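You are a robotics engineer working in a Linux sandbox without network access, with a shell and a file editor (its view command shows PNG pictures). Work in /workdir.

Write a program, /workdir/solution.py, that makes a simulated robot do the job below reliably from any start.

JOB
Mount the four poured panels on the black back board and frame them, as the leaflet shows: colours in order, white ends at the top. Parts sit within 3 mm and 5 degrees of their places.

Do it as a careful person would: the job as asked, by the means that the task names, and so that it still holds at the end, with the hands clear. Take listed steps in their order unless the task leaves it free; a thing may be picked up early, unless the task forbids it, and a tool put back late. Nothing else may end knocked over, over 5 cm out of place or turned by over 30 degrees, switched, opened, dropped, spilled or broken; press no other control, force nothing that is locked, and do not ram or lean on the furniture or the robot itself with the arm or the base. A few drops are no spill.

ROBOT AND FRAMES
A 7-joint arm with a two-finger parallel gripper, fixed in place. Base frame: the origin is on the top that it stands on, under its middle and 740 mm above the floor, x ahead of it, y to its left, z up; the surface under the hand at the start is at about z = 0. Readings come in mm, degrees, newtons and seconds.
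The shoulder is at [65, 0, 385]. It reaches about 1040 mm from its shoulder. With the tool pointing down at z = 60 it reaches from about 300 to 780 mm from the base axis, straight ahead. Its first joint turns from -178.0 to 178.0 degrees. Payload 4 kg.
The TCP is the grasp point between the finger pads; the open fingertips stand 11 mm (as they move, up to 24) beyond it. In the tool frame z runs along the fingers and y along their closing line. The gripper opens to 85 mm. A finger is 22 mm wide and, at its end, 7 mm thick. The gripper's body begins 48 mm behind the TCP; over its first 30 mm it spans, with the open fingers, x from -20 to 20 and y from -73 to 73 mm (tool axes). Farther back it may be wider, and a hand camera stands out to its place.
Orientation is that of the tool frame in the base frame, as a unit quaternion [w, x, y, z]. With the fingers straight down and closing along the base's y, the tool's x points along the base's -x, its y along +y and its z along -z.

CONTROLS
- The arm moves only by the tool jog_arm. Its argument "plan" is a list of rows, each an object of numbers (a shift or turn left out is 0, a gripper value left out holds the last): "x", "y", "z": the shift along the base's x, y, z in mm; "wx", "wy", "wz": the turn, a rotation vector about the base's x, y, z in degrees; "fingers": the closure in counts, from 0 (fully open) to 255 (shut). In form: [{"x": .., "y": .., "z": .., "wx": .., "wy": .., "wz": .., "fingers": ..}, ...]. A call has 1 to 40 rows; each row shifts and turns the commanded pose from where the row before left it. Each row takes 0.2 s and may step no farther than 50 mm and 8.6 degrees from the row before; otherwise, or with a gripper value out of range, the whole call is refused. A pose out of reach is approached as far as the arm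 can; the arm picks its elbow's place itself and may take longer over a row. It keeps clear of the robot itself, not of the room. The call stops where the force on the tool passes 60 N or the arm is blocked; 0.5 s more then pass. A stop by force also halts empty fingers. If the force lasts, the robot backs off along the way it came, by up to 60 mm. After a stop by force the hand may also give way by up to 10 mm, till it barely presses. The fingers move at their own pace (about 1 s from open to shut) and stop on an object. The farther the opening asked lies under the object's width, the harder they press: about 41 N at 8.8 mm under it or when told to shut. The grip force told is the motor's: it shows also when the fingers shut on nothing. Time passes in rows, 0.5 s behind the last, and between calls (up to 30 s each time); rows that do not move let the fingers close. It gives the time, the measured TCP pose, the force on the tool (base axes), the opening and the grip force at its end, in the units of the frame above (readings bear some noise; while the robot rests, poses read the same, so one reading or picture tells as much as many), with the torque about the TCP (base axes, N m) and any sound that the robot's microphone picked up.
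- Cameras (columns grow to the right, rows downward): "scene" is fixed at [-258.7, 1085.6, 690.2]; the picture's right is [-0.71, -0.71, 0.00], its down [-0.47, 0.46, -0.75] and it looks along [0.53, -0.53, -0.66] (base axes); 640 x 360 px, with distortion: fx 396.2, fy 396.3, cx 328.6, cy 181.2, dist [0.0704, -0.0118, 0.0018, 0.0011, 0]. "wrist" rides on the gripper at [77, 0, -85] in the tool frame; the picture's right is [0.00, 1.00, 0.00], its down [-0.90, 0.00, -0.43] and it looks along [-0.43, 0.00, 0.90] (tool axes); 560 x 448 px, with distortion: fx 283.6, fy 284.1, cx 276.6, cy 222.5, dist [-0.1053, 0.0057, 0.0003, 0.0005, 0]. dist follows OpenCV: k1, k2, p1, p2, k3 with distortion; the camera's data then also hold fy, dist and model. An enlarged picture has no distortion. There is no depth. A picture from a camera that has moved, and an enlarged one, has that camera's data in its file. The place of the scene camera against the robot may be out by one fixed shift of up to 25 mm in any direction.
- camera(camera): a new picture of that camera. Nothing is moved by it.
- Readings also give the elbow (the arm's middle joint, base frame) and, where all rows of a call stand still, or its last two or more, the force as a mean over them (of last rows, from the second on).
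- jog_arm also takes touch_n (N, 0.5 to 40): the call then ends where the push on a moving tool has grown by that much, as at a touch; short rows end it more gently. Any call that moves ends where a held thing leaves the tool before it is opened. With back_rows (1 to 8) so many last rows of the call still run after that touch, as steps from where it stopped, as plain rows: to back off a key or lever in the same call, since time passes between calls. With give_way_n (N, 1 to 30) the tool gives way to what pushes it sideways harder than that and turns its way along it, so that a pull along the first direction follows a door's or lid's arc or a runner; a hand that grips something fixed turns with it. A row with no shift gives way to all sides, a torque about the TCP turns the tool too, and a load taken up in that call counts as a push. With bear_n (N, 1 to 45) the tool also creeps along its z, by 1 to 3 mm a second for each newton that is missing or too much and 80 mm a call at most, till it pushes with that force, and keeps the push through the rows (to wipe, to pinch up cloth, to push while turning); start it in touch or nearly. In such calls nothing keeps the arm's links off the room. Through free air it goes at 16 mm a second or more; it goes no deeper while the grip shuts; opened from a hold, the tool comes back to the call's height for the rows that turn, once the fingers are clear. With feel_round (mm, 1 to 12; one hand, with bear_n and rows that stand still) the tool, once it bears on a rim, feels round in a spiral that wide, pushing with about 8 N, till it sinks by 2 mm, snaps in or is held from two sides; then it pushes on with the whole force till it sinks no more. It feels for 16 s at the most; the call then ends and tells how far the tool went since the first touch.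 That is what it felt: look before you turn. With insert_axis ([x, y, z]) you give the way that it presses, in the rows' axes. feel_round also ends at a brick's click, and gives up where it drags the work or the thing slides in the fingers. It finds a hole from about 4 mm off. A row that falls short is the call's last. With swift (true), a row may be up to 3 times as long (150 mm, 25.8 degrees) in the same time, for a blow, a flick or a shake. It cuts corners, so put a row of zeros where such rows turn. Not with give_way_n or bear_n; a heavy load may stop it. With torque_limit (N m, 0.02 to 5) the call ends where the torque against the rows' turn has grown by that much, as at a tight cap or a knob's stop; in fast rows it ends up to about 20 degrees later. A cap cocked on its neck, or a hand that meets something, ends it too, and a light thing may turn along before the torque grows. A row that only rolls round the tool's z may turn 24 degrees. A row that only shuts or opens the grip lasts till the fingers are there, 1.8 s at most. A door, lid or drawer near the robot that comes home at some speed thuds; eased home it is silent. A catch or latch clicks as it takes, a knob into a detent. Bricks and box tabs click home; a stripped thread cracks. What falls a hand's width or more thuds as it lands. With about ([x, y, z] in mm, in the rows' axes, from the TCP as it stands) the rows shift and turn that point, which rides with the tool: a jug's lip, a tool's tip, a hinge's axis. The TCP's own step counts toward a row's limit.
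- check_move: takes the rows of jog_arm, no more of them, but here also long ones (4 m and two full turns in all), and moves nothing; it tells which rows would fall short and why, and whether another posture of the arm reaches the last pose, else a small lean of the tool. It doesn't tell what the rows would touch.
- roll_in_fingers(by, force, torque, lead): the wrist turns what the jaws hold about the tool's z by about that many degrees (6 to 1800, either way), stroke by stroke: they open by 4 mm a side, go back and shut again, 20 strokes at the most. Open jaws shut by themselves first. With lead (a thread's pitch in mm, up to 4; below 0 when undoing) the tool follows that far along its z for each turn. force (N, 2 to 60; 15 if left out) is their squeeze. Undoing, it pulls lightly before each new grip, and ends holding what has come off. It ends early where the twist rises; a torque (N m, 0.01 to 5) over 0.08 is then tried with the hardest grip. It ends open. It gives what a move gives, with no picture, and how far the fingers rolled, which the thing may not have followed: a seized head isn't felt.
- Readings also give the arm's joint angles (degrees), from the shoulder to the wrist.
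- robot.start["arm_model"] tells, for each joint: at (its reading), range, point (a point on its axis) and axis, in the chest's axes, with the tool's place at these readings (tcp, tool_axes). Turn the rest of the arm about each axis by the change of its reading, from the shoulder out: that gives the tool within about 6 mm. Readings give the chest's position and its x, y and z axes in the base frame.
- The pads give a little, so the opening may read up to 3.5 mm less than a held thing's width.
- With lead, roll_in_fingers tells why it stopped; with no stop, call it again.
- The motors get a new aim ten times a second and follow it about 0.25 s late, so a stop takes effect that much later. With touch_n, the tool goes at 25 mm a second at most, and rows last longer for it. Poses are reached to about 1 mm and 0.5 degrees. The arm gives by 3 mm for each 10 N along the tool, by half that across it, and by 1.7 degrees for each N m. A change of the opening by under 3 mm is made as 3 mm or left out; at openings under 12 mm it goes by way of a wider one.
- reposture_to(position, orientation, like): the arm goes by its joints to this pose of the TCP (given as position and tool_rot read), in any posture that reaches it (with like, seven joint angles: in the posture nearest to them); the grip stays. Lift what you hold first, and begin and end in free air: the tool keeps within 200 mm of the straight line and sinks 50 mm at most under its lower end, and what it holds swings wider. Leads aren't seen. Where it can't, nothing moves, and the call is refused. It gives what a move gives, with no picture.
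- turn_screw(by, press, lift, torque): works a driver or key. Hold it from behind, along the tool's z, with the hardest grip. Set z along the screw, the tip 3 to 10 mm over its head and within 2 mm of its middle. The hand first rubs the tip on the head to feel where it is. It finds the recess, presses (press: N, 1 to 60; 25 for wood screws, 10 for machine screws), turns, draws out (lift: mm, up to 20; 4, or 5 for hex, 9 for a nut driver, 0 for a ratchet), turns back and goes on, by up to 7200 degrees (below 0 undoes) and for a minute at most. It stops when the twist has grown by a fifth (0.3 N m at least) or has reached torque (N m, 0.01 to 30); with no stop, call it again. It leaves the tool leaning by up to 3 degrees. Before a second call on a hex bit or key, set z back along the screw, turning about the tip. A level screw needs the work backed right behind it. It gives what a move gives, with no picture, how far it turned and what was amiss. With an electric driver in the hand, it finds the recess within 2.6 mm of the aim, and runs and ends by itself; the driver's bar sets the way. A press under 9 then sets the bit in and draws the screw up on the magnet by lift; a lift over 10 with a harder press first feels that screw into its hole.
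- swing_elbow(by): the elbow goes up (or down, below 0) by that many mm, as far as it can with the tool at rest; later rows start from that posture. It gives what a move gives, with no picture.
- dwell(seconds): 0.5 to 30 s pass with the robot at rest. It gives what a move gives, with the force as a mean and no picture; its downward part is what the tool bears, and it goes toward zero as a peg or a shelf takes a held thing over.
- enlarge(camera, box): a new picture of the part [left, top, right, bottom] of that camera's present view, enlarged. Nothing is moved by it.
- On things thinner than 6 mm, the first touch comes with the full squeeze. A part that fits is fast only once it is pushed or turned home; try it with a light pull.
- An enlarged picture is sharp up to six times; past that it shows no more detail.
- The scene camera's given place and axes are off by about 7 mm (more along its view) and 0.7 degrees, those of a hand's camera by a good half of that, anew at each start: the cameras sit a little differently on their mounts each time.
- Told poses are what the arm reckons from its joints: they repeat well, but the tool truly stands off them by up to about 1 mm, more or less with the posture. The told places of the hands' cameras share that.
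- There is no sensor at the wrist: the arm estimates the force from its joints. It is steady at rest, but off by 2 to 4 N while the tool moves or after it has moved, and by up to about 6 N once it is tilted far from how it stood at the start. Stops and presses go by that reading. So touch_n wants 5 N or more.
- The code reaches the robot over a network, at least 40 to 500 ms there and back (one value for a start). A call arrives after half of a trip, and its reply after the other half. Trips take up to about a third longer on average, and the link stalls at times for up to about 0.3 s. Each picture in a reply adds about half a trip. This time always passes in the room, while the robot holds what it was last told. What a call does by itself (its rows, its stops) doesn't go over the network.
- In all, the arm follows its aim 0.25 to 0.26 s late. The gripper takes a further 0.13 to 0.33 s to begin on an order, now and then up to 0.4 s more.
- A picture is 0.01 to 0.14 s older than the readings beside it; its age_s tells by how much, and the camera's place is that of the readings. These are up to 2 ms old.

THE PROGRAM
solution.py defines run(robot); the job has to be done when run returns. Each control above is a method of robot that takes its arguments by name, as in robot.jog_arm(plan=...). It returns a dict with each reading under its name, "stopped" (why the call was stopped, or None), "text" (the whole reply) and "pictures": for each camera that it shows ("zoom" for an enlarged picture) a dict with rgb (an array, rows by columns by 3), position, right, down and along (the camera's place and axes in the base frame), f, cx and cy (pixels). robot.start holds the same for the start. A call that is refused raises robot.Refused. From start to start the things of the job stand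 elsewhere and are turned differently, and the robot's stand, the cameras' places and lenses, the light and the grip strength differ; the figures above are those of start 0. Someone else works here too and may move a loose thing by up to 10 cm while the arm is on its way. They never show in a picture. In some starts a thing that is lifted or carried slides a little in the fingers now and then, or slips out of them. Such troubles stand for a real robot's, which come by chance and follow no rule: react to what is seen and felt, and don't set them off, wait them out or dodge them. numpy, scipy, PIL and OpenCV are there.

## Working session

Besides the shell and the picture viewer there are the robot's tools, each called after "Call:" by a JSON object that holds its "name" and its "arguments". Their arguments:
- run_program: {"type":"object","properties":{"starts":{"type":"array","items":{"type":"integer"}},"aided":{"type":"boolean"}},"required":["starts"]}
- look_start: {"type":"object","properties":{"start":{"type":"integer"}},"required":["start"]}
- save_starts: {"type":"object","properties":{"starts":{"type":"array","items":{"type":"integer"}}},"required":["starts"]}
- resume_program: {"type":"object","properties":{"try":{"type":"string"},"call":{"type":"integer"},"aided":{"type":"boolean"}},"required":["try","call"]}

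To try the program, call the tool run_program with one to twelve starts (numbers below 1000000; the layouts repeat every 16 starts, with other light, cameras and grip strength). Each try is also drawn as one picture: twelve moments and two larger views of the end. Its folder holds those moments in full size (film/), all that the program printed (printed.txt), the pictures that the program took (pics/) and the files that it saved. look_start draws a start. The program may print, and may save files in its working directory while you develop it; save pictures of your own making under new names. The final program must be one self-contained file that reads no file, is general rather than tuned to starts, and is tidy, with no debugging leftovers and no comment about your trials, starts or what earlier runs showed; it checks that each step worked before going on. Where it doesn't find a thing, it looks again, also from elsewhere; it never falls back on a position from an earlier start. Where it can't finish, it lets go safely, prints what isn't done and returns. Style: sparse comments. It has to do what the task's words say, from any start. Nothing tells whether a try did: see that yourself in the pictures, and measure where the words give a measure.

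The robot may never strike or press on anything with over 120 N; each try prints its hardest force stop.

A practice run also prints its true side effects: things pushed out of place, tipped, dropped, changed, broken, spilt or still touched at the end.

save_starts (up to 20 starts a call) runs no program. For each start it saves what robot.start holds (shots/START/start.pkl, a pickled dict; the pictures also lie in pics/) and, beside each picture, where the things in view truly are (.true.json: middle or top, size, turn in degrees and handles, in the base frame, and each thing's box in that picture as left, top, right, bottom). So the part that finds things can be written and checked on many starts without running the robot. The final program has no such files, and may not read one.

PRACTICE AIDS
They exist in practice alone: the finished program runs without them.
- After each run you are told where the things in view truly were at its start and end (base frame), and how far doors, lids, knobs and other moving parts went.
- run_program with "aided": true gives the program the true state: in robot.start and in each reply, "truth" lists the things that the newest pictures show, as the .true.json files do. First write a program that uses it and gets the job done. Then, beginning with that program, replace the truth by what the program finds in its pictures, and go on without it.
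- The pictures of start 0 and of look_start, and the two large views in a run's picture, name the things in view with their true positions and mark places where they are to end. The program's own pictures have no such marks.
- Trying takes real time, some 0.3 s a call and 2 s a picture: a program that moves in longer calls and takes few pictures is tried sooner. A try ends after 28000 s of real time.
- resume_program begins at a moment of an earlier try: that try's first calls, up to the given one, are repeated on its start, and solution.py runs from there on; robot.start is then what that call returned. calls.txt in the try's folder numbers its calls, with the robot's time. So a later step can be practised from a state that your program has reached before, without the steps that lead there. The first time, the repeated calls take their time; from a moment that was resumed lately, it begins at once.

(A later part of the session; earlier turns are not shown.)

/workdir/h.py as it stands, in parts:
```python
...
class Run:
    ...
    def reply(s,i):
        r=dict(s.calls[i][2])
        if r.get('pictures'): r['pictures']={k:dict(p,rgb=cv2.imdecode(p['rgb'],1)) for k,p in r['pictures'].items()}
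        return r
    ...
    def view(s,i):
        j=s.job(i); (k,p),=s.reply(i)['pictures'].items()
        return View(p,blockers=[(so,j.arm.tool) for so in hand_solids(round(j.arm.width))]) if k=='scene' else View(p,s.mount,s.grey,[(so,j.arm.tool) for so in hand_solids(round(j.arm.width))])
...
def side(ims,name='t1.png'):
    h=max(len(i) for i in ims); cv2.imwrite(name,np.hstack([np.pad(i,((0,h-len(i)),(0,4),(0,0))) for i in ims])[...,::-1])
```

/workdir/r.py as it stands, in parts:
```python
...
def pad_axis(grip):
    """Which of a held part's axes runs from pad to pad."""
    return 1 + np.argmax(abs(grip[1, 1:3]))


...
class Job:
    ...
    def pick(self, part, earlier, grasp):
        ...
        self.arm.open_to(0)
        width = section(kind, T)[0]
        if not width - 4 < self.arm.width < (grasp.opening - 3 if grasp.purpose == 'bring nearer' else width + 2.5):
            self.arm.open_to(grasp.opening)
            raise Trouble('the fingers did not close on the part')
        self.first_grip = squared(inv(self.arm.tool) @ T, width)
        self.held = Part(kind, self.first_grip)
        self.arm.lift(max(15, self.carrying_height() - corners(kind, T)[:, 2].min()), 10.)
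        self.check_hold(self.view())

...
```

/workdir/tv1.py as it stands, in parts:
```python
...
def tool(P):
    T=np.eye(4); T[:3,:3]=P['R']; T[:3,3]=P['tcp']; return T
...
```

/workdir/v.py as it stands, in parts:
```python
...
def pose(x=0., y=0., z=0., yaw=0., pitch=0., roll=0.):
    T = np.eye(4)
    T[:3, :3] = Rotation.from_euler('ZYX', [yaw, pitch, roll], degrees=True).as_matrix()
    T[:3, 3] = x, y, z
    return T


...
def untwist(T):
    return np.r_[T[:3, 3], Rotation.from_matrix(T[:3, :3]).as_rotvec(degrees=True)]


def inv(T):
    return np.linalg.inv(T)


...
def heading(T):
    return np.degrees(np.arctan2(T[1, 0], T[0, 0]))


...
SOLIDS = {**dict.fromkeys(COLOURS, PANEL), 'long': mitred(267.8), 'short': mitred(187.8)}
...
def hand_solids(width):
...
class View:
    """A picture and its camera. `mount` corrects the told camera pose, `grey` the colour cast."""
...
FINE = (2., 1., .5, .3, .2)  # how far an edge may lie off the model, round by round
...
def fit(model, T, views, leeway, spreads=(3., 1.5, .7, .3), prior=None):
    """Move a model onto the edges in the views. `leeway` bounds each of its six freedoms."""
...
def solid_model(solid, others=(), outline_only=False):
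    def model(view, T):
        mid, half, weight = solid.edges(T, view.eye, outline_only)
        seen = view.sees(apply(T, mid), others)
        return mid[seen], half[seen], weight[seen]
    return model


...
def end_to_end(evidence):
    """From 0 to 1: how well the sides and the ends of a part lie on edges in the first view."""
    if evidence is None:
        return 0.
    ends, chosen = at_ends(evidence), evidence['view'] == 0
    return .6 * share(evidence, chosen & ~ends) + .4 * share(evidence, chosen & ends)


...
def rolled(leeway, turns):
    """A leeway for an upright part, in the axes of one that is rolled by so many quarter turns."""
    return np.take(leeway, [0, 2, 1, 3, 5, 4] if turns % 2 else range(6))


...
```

```bash
cd /workdir && sleep 240; cat o1.txt o2.txt; grep -h '^cpu' runs/016_*/log.txt; grep -v '^travel\|^tray\|^cal\|^locate\|^holes' runs/016_start25/log.txt | sed -n '/^grasp bring nearer (0.00/,/^===== short/p' | grep -v 'camera wrist\|^fit_board\|enlarge' | cut -c1-170 | sed -n 1,58p
```

```text
All four panels are mounted and framed.
runs/016_start24 439 440
All four panels are mounted and framed.
runs/016_start25 512 513
All four panels are mounted and framed.
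runs/016_start15 488 489
All four panels are mounted and framed.
runs/016_start12 387 388
All four panels are mounted and framed.
runs/016_start21 429 430
All four panels are mounted and framed.
runs/016_start23 386 387
cpu 64.10
cpu 99.98
cpu 73.45
cpu 84.52
cpu 72.72
cpu 107.66
grasp bring nearer (0.00, 0.00, 30.00, 0.00, 0.00, 2.50) opening 30.80 cost 21 slack 1 roll 65 margin 1
   #313 jog 11  t 478.10 [672.5, 477.0, 123.4] F [-1.1, 0.6, 2.3] w 85.20 0.00 J [20, 76, -26, 36, -1, 56, 68] Ez 489  
   #314 jog 1  t 479.80 [672.2, 477.2, 123.2] F [-0.9, -0.2, 2.6] w 30.80 0.10 J [20, 76, -26, 36, -1, 56, 68] Ez 490  
hover [ 0.19 -0.18  0.03 -0.    0.    0.05] share 0.74
   #316 jog 4  t 481.60 [673.2, 477.6, 64.4] F [-0.1, -0.3, 2.0] w 30.80 0.10 J [20, 81, -26, 35, -1, 53, 70] Ez 451  
hover [ 0.44 -0.24 -0.   -0.    0.01  0.07] share 0.80
   #318 jog 7 {'touch_n': 8} t 484.00 [672.2, 477.9, 38.0] F [0.4, 0.1, -0.1] w 30.80 0.10 J [20, 84, -27, 34, -1, 51, 71] Ez 432  
at grasp [ 0.12 -0.63  0.78  0.01  0.28 -0.02]
hover [ 0.89 -0.53 -0.08 -0.    0.02  0.14] share 0.80
   #320 jog 1  t 485.90 [672.4, 477.9, 38.2] F [0.4, 0.3, 0.0] w 16.00 41.80 J [20, 84, -27, 34, -1, 51, 71] Ez 432  
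   #321 jog 5  t 487.60 [672.1, 477.8, 71.7] F [-1.6, 0.5, -0.2] w 16.00 41.40 J [20, 80, -27, 36, -1, 53, 70] Ez 457  
hold 0.82 steady [-0.09 -0.7  -0.16  0.    0.01 -0.19] from first [-0.09 -0.7  -0.16  0.    0.01 -0.19]
spot cost 19 [573.5  449.88  20.  ] 90.96 bend 35 roll 63 wrist [576.17 281.6  305.3 ]
   #323 jog 5  t 489.90 [572.4, 437.7, 75.1] F [-1.2, -2.4, -0.7] w 16.00 41.60 J [14, 67, -27, 73, -5, 29, 71] Ez 550  
hold 0.80 steady [-0.01 -0.24 -0.04  0.    0.    0.06] from first [-0.1  -0.94 -0.2   0.    0.01 -0.12]
   #325 jog 4  t 491.70 [573.5, 437.3, 53.9] F [1.2, 0.0, 2.2] w 16.00 41.30 J [14, 69, -27, 72, -4, 28, 72] Ez 535  
   #326 jog 15 {'touch_n': 6} t 493.20 [573.1, 437.6, 52.5] F [-2.1, 0.1, 3.8] w 16.00 41.40 J [14, 69, -27, 72, -4, 28, 72] Ez 534 stopped in row 4: the force on the too
   #327 jog 1  t 494.50 [573.0, 437.6, 52.5] F [-0.1, -0.7, 0.6] w 30.00 0.00 J [14, 69, -27, 73, -4, 28, 72] Ez 534  
   #328 jog 3  t 495.80 [572.9, 437.7, 110.7] F [0.5, -0.9, -1.0] w 30.00 0.00 J [14, 63, -27, 73, -4, 32, 69] Ez 575  
   #329 jog 1  t 497.70 [572.9, 437.7, 110.3] F [0.6, -0.8, -0.9] w 85.20 0.00 J [14, 63, -27, 73, -4, 32, 69] Ez 575  
   #330 jog 12  t 500.90 [559.7, 436.9, 284.0] F [-0.5, 2.2, 2.4] w 85.20 0.00 J [43, 56, 6, 38, -5, 85, 2] Ez 619  
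stock ((long, 0.65, [573. 449.  34.]), (long, 0.46, [479. 324.  21.]), (long, 0.32, [618. 484.  20.]), (long, 0.51, [573. 438.  20.]), (long, 0.51, [572. 451.  20.]), (sh
find long grade 0.69 [573.15 447.39  33.41] yaw 91.3 slope 6.9
   #333 jog 10  t 507.90 [686.1, 386.1, 232.8] F [-0.6, 3.0, 0.9] w 85.20 0.10 J [28, 57, -5, 47, 2, 60, 59] Ez 611  
   #336 jog 8  t 510.90 [422.9, 412.4, 214.8] F [-1.6, 3.9, 2.6] w 84.80 0.10 J [46, 42, -3, 80, 3, 56, 40] Ez 695  
refind long grade 0.70 [573.04 449.82  32.95] yaw 91.7 slope 7.6
   #339 camera scene
leaflet 0.22 stayed 0.20 best 0.24 [443.31 182.11] 80.00
grasp mount (0.00, 35.00, 15.00, 0.00, 0.00, 3.00) opening 30.80 cost 18 slack 10 roll 52 margin 10
   #340 jog 6  t 518.30 [581.6, 480.3, 132.3] F [-1.6, 1.8, 2.1] w 84.80 0.10 J [35, 71, -8, 34, -2, 72, 53] Ez 520  
   #341 jog 1  t 520.40 [581.7, 480.3, 132.6] F [-1.0, 2.1, 1.7] w 31.20 0.10 J [35, 71, -8, 34, -2, 72, 53] Ez 520  
hover [ 0.04 -0.    0.01  0.06  0.01 -0.02] share 0.72
   #343 jog 4  t 522.40 [576.1, 480.3, 73.7] F [-0.3, 1.4, 2.0] w 31.20 0.00 J [35, 74, -9, 37, -2, 66, 54] Ez 496  
hover [ 0.04 -0.02  0.01  0.18  0.03 -0.05] share 0.63
   #345 jog 7 {'touch_n': 8} t 524.80 [574.2, 480.4, 47.7] F [2.3, -0.9, 1.4] w 31.20 0.00 J [35, 76, -8, 39, -2, 63, 53] Ez 483  
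at grasp [ 0.03  0.4   0.76 -0.14  0.06  0.07]
hover [-0.01 -0.02  0.    0.22  0.02 -0.05] share 0.48
TROUBLE the part has been moved
   #347 jog 3  t 526.40 [574.0, 480.7, 110.3] F [1.0, 0.1, -0.5] w 31.20 0.10 J [35, 71, -9, 39, -1, 68, 52] Ez 521  
   #348 jog 1  t 528.30 [573.7, 480.9, 109.9] F [0.9, 0.0, -0.4] w 84.80 0.10 J [35, 71, -9, 39, -2, 68, 52] Ez 520  
   #349 jog 9  t 530.80 [558.0, 436.8, 283.6] F [-1.0, 1.9, 3.0] w 84.80 0.10 J [43, 56, 7, 38, -5, 85, 2] Ez 618  
stock ((long, 0.66, [573. 449.  33.]), (long, 0.46, [479. 324.  20.]), (long, 0.30, [618. 493.  20.]), (long, 0.52, [572. 450.  20.]), (long, 0.64, [573. 448.  34.]), (sh
find long grade 0.69 [573.02 448.19  33.13] yaw 91.5 slope 7.5
   #352 jog 10  t 537.70 [686.0, 388.1, 231.4] F [-1.6, 2.1, 1.0] w 84.80 0.10 J [28, 57, -5, 48, 1, 59, 59] Ez 612  
   #355 jog 8  t 540.80 [424.0, 413.0, 214.5] F [-0.7, 0.1, 0.9] w 84.80 0.10 J [46, 42, -2, 80, 2, 56, 41] Ez 694  
refind long grade 0.70 [573.13 449.82  33.09] yaw 91.7 slope 7.6
   #358 camera scene
leaflet 0.22 stayed 0.20 best 0.24 [443.31 182.11] 80.00
grasp mount (0.00, 47.00, 15.00, 0.00, 0.00, 3.00) opening 30.80 cost 23 slack 3 roll 52 margin 3
   #359 jog 6  t 548.20 [581.8, 492.2, 132.2] F [0.5, 1.4, 3.0] w 84.80 0.00 J [37, 73, -7, 30, -2, 74, 52] Ez 508  
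   #360 jog 1  t 549.90 [581.6, 492.5, 131.8] F [0.6, 1.5, 3.0] w 30.80 0.10 J [37, 73, -7, 30, -2, 74, 52] Ez 508  
hover [ 0.01 -0.01 -0.01  0.04  0.   -0.01] share 0.76
   #362 jog 4  t 551.70 [575.2, 492.2, 72.1] F [-0.5, 1.2, 0.3] w 30.80 0.10 J [37, 76, -7, 34, -2, 67, 52] Ez 485  
hover [ 0.03 -0.03 -0.01  0.17  0.02 -0.04] share 0.71
   #364 jog 6 {'touch_n': 8} t 554.00 [573.8, 492.3, 47.5] F [-1.4, 0.9, 3.2] w 30.80 0.00 J [36, 78, -8, 35, -2, 65, 53] Ez 472  
at grasp [ 0.14  0.21 -0.12  0.13  0.26 -0.05]
hover [ 0.05 -0.03 -0.02  0.16  0.01 -0.03] share 0.29
TROUBLE the part has been moved
```

```bash
cd /workdir && cat > t.py <<'E'
from h import *
r=Run('016_start25'); S=pickle.load(open(r.d+'/states.pkl','rb'))
for n,b,a in S:
    if n in('set_down','examine') and 280<b['i']<335: print(n,b['i'],a['i'],[(k,T[:3,3].round(),round(heading(T))) for k,T in a['loose']])
print([ (i,c[0]) for i,c in enumerate(r.calls) if 306<i<333 and c[0]!='jog_arm'])
side([np.clip(r.view(i).rgb,0,255).astype(np.uint8) for i in (310,324,331)])
E
python3 t.py; grep -n '^stock' runs/016_start25/log.txt | sed -n '10,13p' | cut -c1-700
```

```text
examine 308 311 [('short', array([618., 488.,  20.]), -88), ('short', array([477., 321.,  20.]), 47)]
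set_down 322 328 [('short', array([618., 488.,  20.]), -88), ('short', array([477., 321.,  20.]), 47), ('long', array([574., 450.,  34.]), 91)]
examine 329 338 [('short', array([618., 488.,  20.]), -88), ('short', array([523., 369.,  52.]), 47)]
[(308, 'camera'), (310, 'camera'), (311, 'enlarge'), (312, 'camera'), (315, 'camera'), (317, 'camera'), (319, 'camera'), (322, 'camera'), (324, 'camera'), (331, 'camera'), (332, 'enlarge')]
450:stock ((long, 0.30, [ 27. 541.  20.]), (long, 0.29, [  1. 567.  20.]), (short, 0.28, [-27. 596.  20.]), (short, 0.36, [ 67. 506.  80.]), (short, 0.30, [ 43. 524.  20.]))
501:stock ((long, 0.65, [128. 638.  21.]), (long, 0.38, [116. 617.  20.]), (long, 0.40, [136. 651.  21.]), (long, 0.35, [101. 593.  20.]), (short, 0.49, [108. 604.  20.]), (short, 0.52, [150. 673.  20.]), (short, 0.44, [131. 643.  20.]), (short, 0.51, [151. 674.  11.]))
610:stock ((long, 0.70, [672. 490.  21.]), (long, 0.33, [523. 360.  89.]), (long, 0.48, [673. 472.  20.]), (long, 0.35, [537. 376.  20.]), (short, 0.41, [499. 345.  20.]), (short, 0.67, [618. 488.  20.]), (short, 0.50, [674. 449.  20.]), (short, 0.49, [671. 530.  20.]), (short, 0.44, [477. 321.  20.]))
647:stock ((long, 0.65, [573. 449.  34.]), (long, 0.46, [479. 324.  21.]), (long, 0.32, [618. 484.  20.]), (long, 0.51, [573. 438.  20.]), (long, 0.51, [572. 451.  20.]), (short, 0.72, [618. 488.  20.]), (short, 0.38, [502. 349.  20.]), (short, 0.49, [572. 490.  20.]), (short, 0.56, [573. 397.  31.]), (short, 0.49, [523. 369.  52.]))
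```

View /workdir/t1.png

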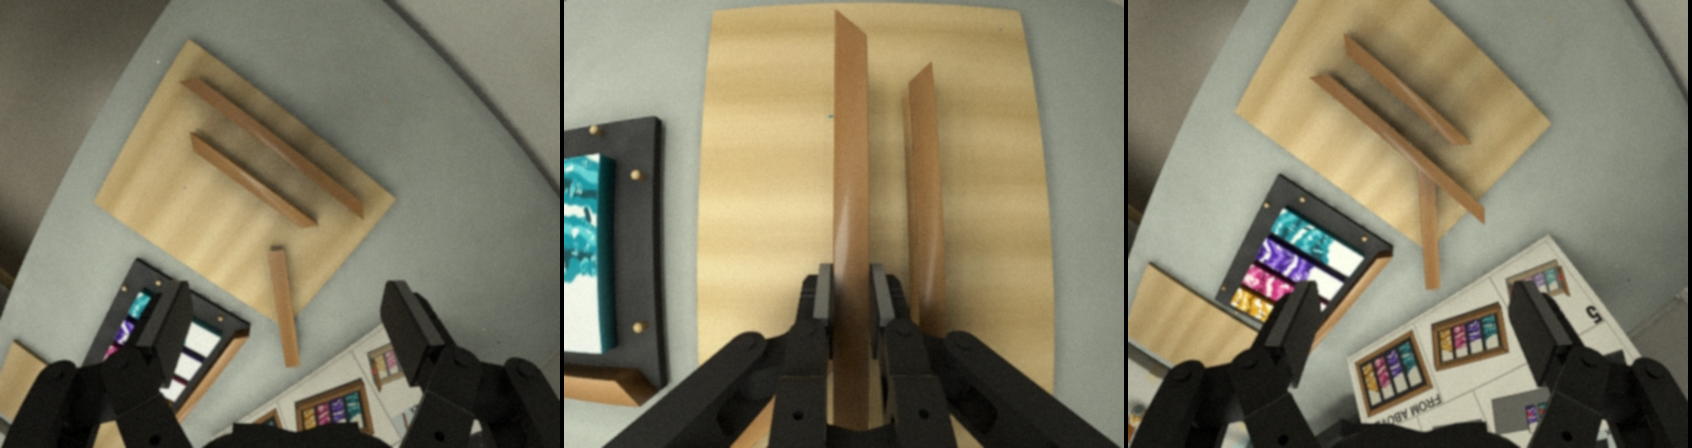

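```bash
cd /workdir && cat > t.py <<'E'
from h import *
import glob
def go(run,verbose=False):
    r=Run(run); S=[s for s in pickle.load(open(r.d+'/states.pkl','rb')) if s[0] in('check_hold','pick')]
    sighted=None; line=''
    for k,(n,b,a) in enumerate(S):
        if n=='pick': continue
        kind,grip=b['held']; tool=b['tool']
        view=View(r.reply(b['i'])['pictures']['wrist'],*b['optics']['wrist'],[(so,tool) for so in hand_solids(round(b['width']))])
        new=k+1<len(S) and S[k+1][0]=='pick'
        model=solid_model(SOLIDS[kind])
        def attempt(guess,leeway,spreads=FINE):
            T,e=fit(model,guess,[view],rolled(leeway,pad_axis(grip)-1),spreads); return end_to_end(e),T
        if new:
            print(line); v,T=attempt(tool@grip,(4,1.5,.4,.1,.1,1)); line='%s #%d first %.2f'%(kind,b['i'],v); sighted=inv(view.pose)@T; continue
        cur=view.pose@sighted
        vk,Tk=attempt(cur,(.05,.05,.05,.02,.02,.02),(.3,))
        vs,Ts=attempt(cur,(4,1.5,.4,.1,.1,1))
        d=untwist(inv(cur)@Ts)
        take=vs>vk+.08
        line+=' | %d/%d%s'%(vk*100,vs*100,'*' if take else '')+(' (%.1f %.1f)'%(d[0],d[1]) if abs(d[:2]).max()>.35 else '')
        if take: sighted=inv(view.pose)@Ts
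    print(line)
for run in ('016_start24','016_start25','016_start15','016_start21'): print('==',run); go(run)
E
python3 t.py | cut -c1-260
```

```text
== 016_start24

long #34 first 0.67 | 72/72
teal #60 first 0.89 | 88/87 (1.0 -0.0) | 88/89 | 88/88 | 88/89
purple #91 first 0.77 | 80/89* (-0.4 0.0) | 91/91 | 91/91 | 91/91 | 91/91
pink #124 first 0.90 | 89/89 | 94/94 | 94/94
gold #153 first 0.82
gold #173 first 0.87 | 90/91 | 91/92 | 91/92
long #208 first 0.86 | 43/78* (3.5 -0.4)
long #235 first 0.77 | 74/77
long #258 first 0.80 | 82/84 | 86/86
long #285 first 0.80 | 77/79
long #306 first 0.81 | 84/84 | 85/84
short #333 first 0.68 | 63/73* (0.6 -0.2) | 75/76 | 76/77 | 76/77 | 76/77 | 68/71 | 69/71 | 69/71 | 69/69 | 70/70 | 69/69 | 69/69 | 69/69 | 67/71 | 67/69 | 68/69 | 68/70
short #377 first 0.85
short #418 first 0.71 | 87/86 | 89/89 | 88/89 | 89/88
== 016_start25

long #33 first 0.60 | 59/58
short #61 first 0.74 | 76/77
teal #86 first 0.87 | 88/90 | 90/91 | 88/90 | 89/88 | 86/88 | 88/91
purple #122 first 0.78 | 77/83 (-0.4 -0.0) | 85/89 | 86/89
pink #151 first 0.78 | 86/87 | 90/92 | 90/93 | 90/92 | 90/93 | 91/93
gold #186 first 0.73 | 80/83 | 87/90
long #219 first 0.82 | 77/77
long #246 first 0.74 | 72/74
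long #275 first 0.70 | 73/73 | 64/70 | 65/68 | 65/68 | 65/70 (0.2 0.4) | 63/67 (0.2 0.4) | 53/65* (0.6 0.7) | 65/65 | 65/65 | 66/66
long #322 first 0.76
long #324 first 0.74
long #387 first 0.67 | 74/74 | 74/74 | 74/74 | 73/74 | 73/73 | 63/68 (0.5 0.4) | 63/69 (0.5 0.4)
short #428 first 0.76 | 83/83 | 82/82 | 78/78 | 74/77 (-0.5 0.1) | 78/77 | 78/78
short #470 first 0.77 | 80/81
short #493 first 0.62 | 69/73 | 74/75 | 73/74 (-0.5 0.0)
== 016_start15

long #34 first 0.70 | 59/67*
short #56 first 0.70 | 73/69 (0.5 -0.1)
teal #79 first 0.87 | 88/89 | 93/94 | 93/93 | 93/93 | 93/93 | 93/93
purple #115 first 0.91 | 85/85 | 86/86
pink #142 first 0.86 | 85/87
pink #163 first 0.87 | 12/77* (-0.7 1.3) | 55/47 (0.2 -1.0) | 53/53 | 53/45 (0.2 -1.0) | 53/45 (0.4 -1.4) | 52/46 (0.2 -1.0)
gold #198 first 0.81 | 89/90 | 93/93 | 92/93 | 93/93 | 92/93
long #231 first 0.85 | 78/81 (0.0 -0.5) | 78/85 (-0.2 -0.4) | 72/85* (-0.2 -0.5)
long #266 first 0.81 | 86/87
long #295 first 0.82 | 83/84 | 84/84
short #322 first 0.82 | 83/83 | 87/87 | 87/87 | 87/87 | 87/87 | 85/85
short #382 first 0.78 | 69/72 (-0.4 0.2)
short #411 first 0.69 | 75/75
short #440 first 0.75 | 85/88
short #469 first 0.65 | 75/75 | 75/76 | 75/76
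== 016_start21

long #33 first 0.66 | 61/72* (0.4 -0.2)
short #55 first 0.71 | 67/74 (0.5 0.2)
teal #78 first 0.50 | 48/70* (1.0 0.3) | 69/87* (-1.2 0.1)
purple #105 first 0.83 | 87/82
purple #126 first 0.84 | 79/87 | 84/91 | 84/91
pink #155 first 0.83 | 82/81
pink #176 first 0.82 | 84/86 | 91/92
gold #203 first 0.84 | 89/90 | 90/91 | 90/91
long #232 first 0.85 | 85/85 | 79/81 (-0.1 -0.4) | 78/81 | 71/82* | 81/83 | 81/83
long #274 first 0.80 | 85/85
long #297 first 0.78
long #317 first 0.86 | 83/84 | 85/85 | 85/85 | 85/85
short #348 first 0.78 | 82/85 | 83/87 | 83/85 | 83/86
short #387 first 0.75 | 86/87
short #410 first 0.79 | 85/85 | 80/82 | 79/79
```

```bash
cd /workdir && for d in runs/013_* runs/016_*; do awk -v d=${d:5} '/^=====/{k=$2$3} /^   #/{c=$1} /^hold.*SLID/{sub(/from first.*/,""); print d, k, c, $0}' $d/log.txt; done | tr -s ' ' | cut -c1-100; grep -v '^travel\|^tray\|^holes' runs/016_start15/log.txt | sed -n '/#163 /,/^inspect/p' | grep -v 'camera wrist\|^fit_board\|enlarge' | cut -c1-150 | head -40
```

```text
013_start10 gold #139 hold 0.80 SLID 0.71 [ 0.02 -0.3 -0.19 -0. 0.75 -0.06] 
013_start10 long #166 hold 0.72 SLID 0.62 [1.16 0.3 0.98 0.02 1.83 0.13] 
013_start10 long #225 hold 0.77 SLID 0.65 [ 0.61 -0.05 2.37 -0.01 1.73 -0.1 ] 
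013_start10 short #252 hold 0.75 SLID 0.65 [ 0.65 0.38 -0.29 0.03 2.73 0.18] 
013_start10 short #254 hold 0.78 SLID 0.70 [-0.83 -1.05 2.51 0.1 8.07 0.79] 
013_start10 short #286 hold 0.75 SLID 0.65 [ 0.41 -0.24 -0.25 -0.01 -2.52 0.09] 
013_start10 short #293 hold 0.81 SLID 0.73 [ 0.06 0.09 2.78 0.01 0.81 -0.21] 
013_start10 short #295 hold 0.81 SLID 0.73 [ 0.5 -0.2 0.56 0.03 -0.44 0.03] 
013_start13 short #226 hold 0.73 SLID 0.64 [0.32 0.5 2.05 0.06 6.76 0.58] 
013_start14 short #218 hold 0.77 SLID 0.67 [ 0.26 0.27 1.02 -0. -0.78 0.08] 
013_start15 teal #91 hold 0.91 SLID 0.55 [-1.06 -0.29 -6.76 -0. 0.47 -0.4 ] 
013_start3 pink #111 hold 0.61 SLID 0.29 [-36.36 1.98 7.49 -0.05 19.37 -0.43] 
013_start3 pink #113 hold 0.74 SLID 0.64 [ 2.17 -1.1 9.91 0.12 11.42 1.8 ] 
013_start3 short #236 hold 0.76 SLID 0.68 [ 0.45 -0.51 -0.77 -0.03 -2.31 0.67] 
013_start3 short #263 hold 0.82 SLID 0.73 [0.77 0.67 0.6 0.02 0.71 0.42] 
013_start7 short #215 hold 0.79 SLID 0.69 [-0.06 1.03 -1.05 0.03 -0.56 -0.29] 
013_start9 short #273 hold 0.83 SLID 0.67 [ 0.98 -2.6 4.03 0.07 1.43 0.32] 
013_start9 short #276 hold 0.82 SLID 0.72 [-0.06 0.22 0.61 0.04 0.71 0.01] 
016_start12 TIPlong #34 hold 0.79 SLID 0.69 [-0.32 0.85 0.02 0.01 -1.65 -0.24] 
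016_start15 TIPlong #34 hold 0.80 SLID 0.70 [-0.33 0.83 2.92 0.01 -3.05 -0.12] 
016_start15 TIPlong #37 hold 0.80 SLID 0.73 [ 1.6 -0.64 8.08 -0.02 -2.93 0.45] 
016_start15 TIPshort #56 hold 0.77 SLID 0.70 [ 0.41 -0.45 3.72 -0.01 -2.58 0.23] 
016_start15 pink #168 hold 0.95 SLID 0.55 [ 0.66 -1.06 -5.29 0. 0.47 0.04] 
016_start15 short #411 hold 0.78 SLID 0.69 [-14.16 2.14 0.5 -0.06 0.54 -1.07] 
016_start15 short #415 hold 0.79 SLID 0.49 [14.41 -1.47 0.33 0. -0.31 1.23] 
016_start21 TIPlong #33 hold 0.77 SLID 0.66 [-0.68 -0.99 1.16 0. -1.68 -0. ] 
016_start21 TIPlong #36 hold 0.81 SLID 0.69 [ 0.85 0.01 6.11 0.02 -2.33 -0.48] 
016_start21 teal #78 hold 0.90 SLID 0.50 [-0.01 -0.35 -5.05 0.01 0.54 -0.08] 
016_start24 TIPlong #34 hold 0.74 SLID 0.67 [-0.34 0.03 5.9 0.04 -4.5 -0.37] 
016_start24 TIPlong #37 hold 0.81 SLID 0.73 [ 2.79 -1.38 2.87 0.03 -1.91 -0.02] 
016_start24 short #333 hold 0.80 SLID 0.68 [-0.98 0.75 -0.17 0. -2.81 -0.04] 
016_start25 TIPlong #33 hold 0.67 SLID 0.60 [ 0.2 -0.82 0.54 0.01 -2.06 -0.24] 
016_start25 long #275 hold 0.78 SLID 0.70 [-0.51 -0.69 8.05 0.08 -5.24 -0.76] 
016_start25 long #297 hold 0.83 SLID 0.74 [-1.06 0.11 -1.04 -0. -1.86 -0.25] 
016_start25 long #387 hold 0.75 SLID 0.67 [-0.49 -1.47 3.69 0.08 -5. -0.76] 
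016_start25 short #493 hold 0.69 SLID 0.62 [0.3 0.6 1.68 0. 0.79 0.08] 
hold 0.93 steady [-0.05 -0.42  0.21  0.    0.07 -0.1 ] from first [-0.05 -0.42  0.21  0.    0.07 -0.1 ]
   #164 jog 14  t 232.30 [368.3, 278.4, 83.4] F [0.9, -0.1, 0.1] w 42.00 24.90 J [50, 45, 12, 113, -20, 24, 66] Ez 680  
hold 0.84 steady [-1.69  1.44 -1.26 -0.01  0.06  0.03] from first [-1.74  1.02 -1.05 -0.01  0.13 -0.07]
   #166 jog 2  t 233.40 [367.6, 276.3, 83.3] F [-0.4, 0.3, 0.5] w 42.00 25.00 J [50, 45, 12, 113, -20, 23, 67] Ez 682  
   #167 jog 8 {'touch_n': 8} t 235.50 [367.4, 276.8, 51.9] F [2.9, 1.0, 1.4] w 42.00 24.70 J [49, 49, 10, 113, -21, 19, 66] Ez 658  
hold 0.95 SLID 0.55 [ 0.66 -1.06 -5.29  0.    0.47  0.04] from first [-1.1  -0.04 -6.34 -0.01  0.6  -0.03]
miss [0.47 0.22 4.97 0.57 0.22 5.33]
   #169 jog 2  t 236.60 [366.4, 276.4, 56.4] F [0.4, 0.0, -0.8] w 42.00 24.90 J [50, 48, 10, 113, -21, 20, 66] Ez 661  
hold 1.01 steady [ 0.24  0.16  0.23  0.   -0.02  0.03] from first [ 0.24  0.16  0.23  0.   -0.02  0.03]
miss [0.88 0.33 0.51 1.08 0.33 0.62]
   #171 jog 2  t 237.70 [367.5, 277.1, 57.4] F [0.2, -0.4, -0.1] w 42.00 25.50 J [50, 48, 10, 112, -21, 21, 66] Ez 662  
hold 1.00 steady [-0.07 -0.23 -0.05 -0.    0.02 -0.01] from first [ 0.17 -0.07  0.18 -0.    0.01  0.03]
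miss [ 0.32 -0.45 -0.37 -0.17 -0.45 -0.36]
   #173 jog 2  t 238.80 [368.0, 276.0, 56.9] F [-0.5, -0.8, -0.7] w 42.00 24.90 J [49, 48, 11, 112, -21, 21, 66] Ez 661  
hold 1.01 steady [-0.29  0.02  0.16 -0.   -0.   -0.04] from first [-0.12 -0.05  0.34 -0.    0.   -0.01]
miss [-0.62  0.41 -0.02 -0.37  0.41 -0.01]
   #175 jog 2  t 239.80 [367.2, 276.8, 56.8] F [-0.8, -0.2, -1.0] w 42.00 24.40 J [50, 48, 11, 112, -21, 21, 66] Ez 661  
hold 1.01 steady [ 0.21  0.05 -0.15  0.    0.    0.03] from first [ 0.08  0.    0.19 -0.    0.01  0.01]
miss [ 0.16 -0.27  0.2   0.4  -0.27  0.22]
   #177 jog 13 {'touch_n': 6} t 242.70 [367.6, 277.2, 45.0] F [0.6, -0.8, 1.5] w 42.00 25.00 J [49, 50, 9, 112, -21, 19, 66] Ez 653 stopped in row 11:
push 6 height 1.1
   #178 jog 1  t 244.10 [367.6, 277.2, 45.0] F [1.0, -0.2, 0.9] w 48.10 0.10 J [49, 50, 10, 112, -21, 19, 66] Ez 653  
   #179 jog 3  t 245.20 [367.6, 276.5, 110.6] F [0.9, 0.0, 0.9] w 48.10 0.10 J [52, 41, 13, 112, -17, 28, 63] Ez 698  
   #180 jog 1  t 246.60 [367.7, 276.6, 110.5] F [1.0, 0.0, 0.6] w 85.30 0.00 J [52, 41, 14, 112, -17, 29, 63] Ez 697  
   #181 jog 8  t 248.80 [400.6, 301.7, 191.8] F [0.9, -0.5, -0.1] w 85.30 0.00 J [62, 37, 32, 102, -25, 47, 23] Ez 717  
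   #183 jog 5  t 250.50 [309.0, 212.7, 192.1] F [0.3, 1.0, 0.2] w 85.30 0.20 J [66, 25, 34, 127, -25, 34, 26] Ez 762  
inspect pink [-0.45  0.02  0.45 -0.91 -0.17 -0.05] error 0.7 (0.87, 0.85, 0.86, 0.87) colour 0.71
```

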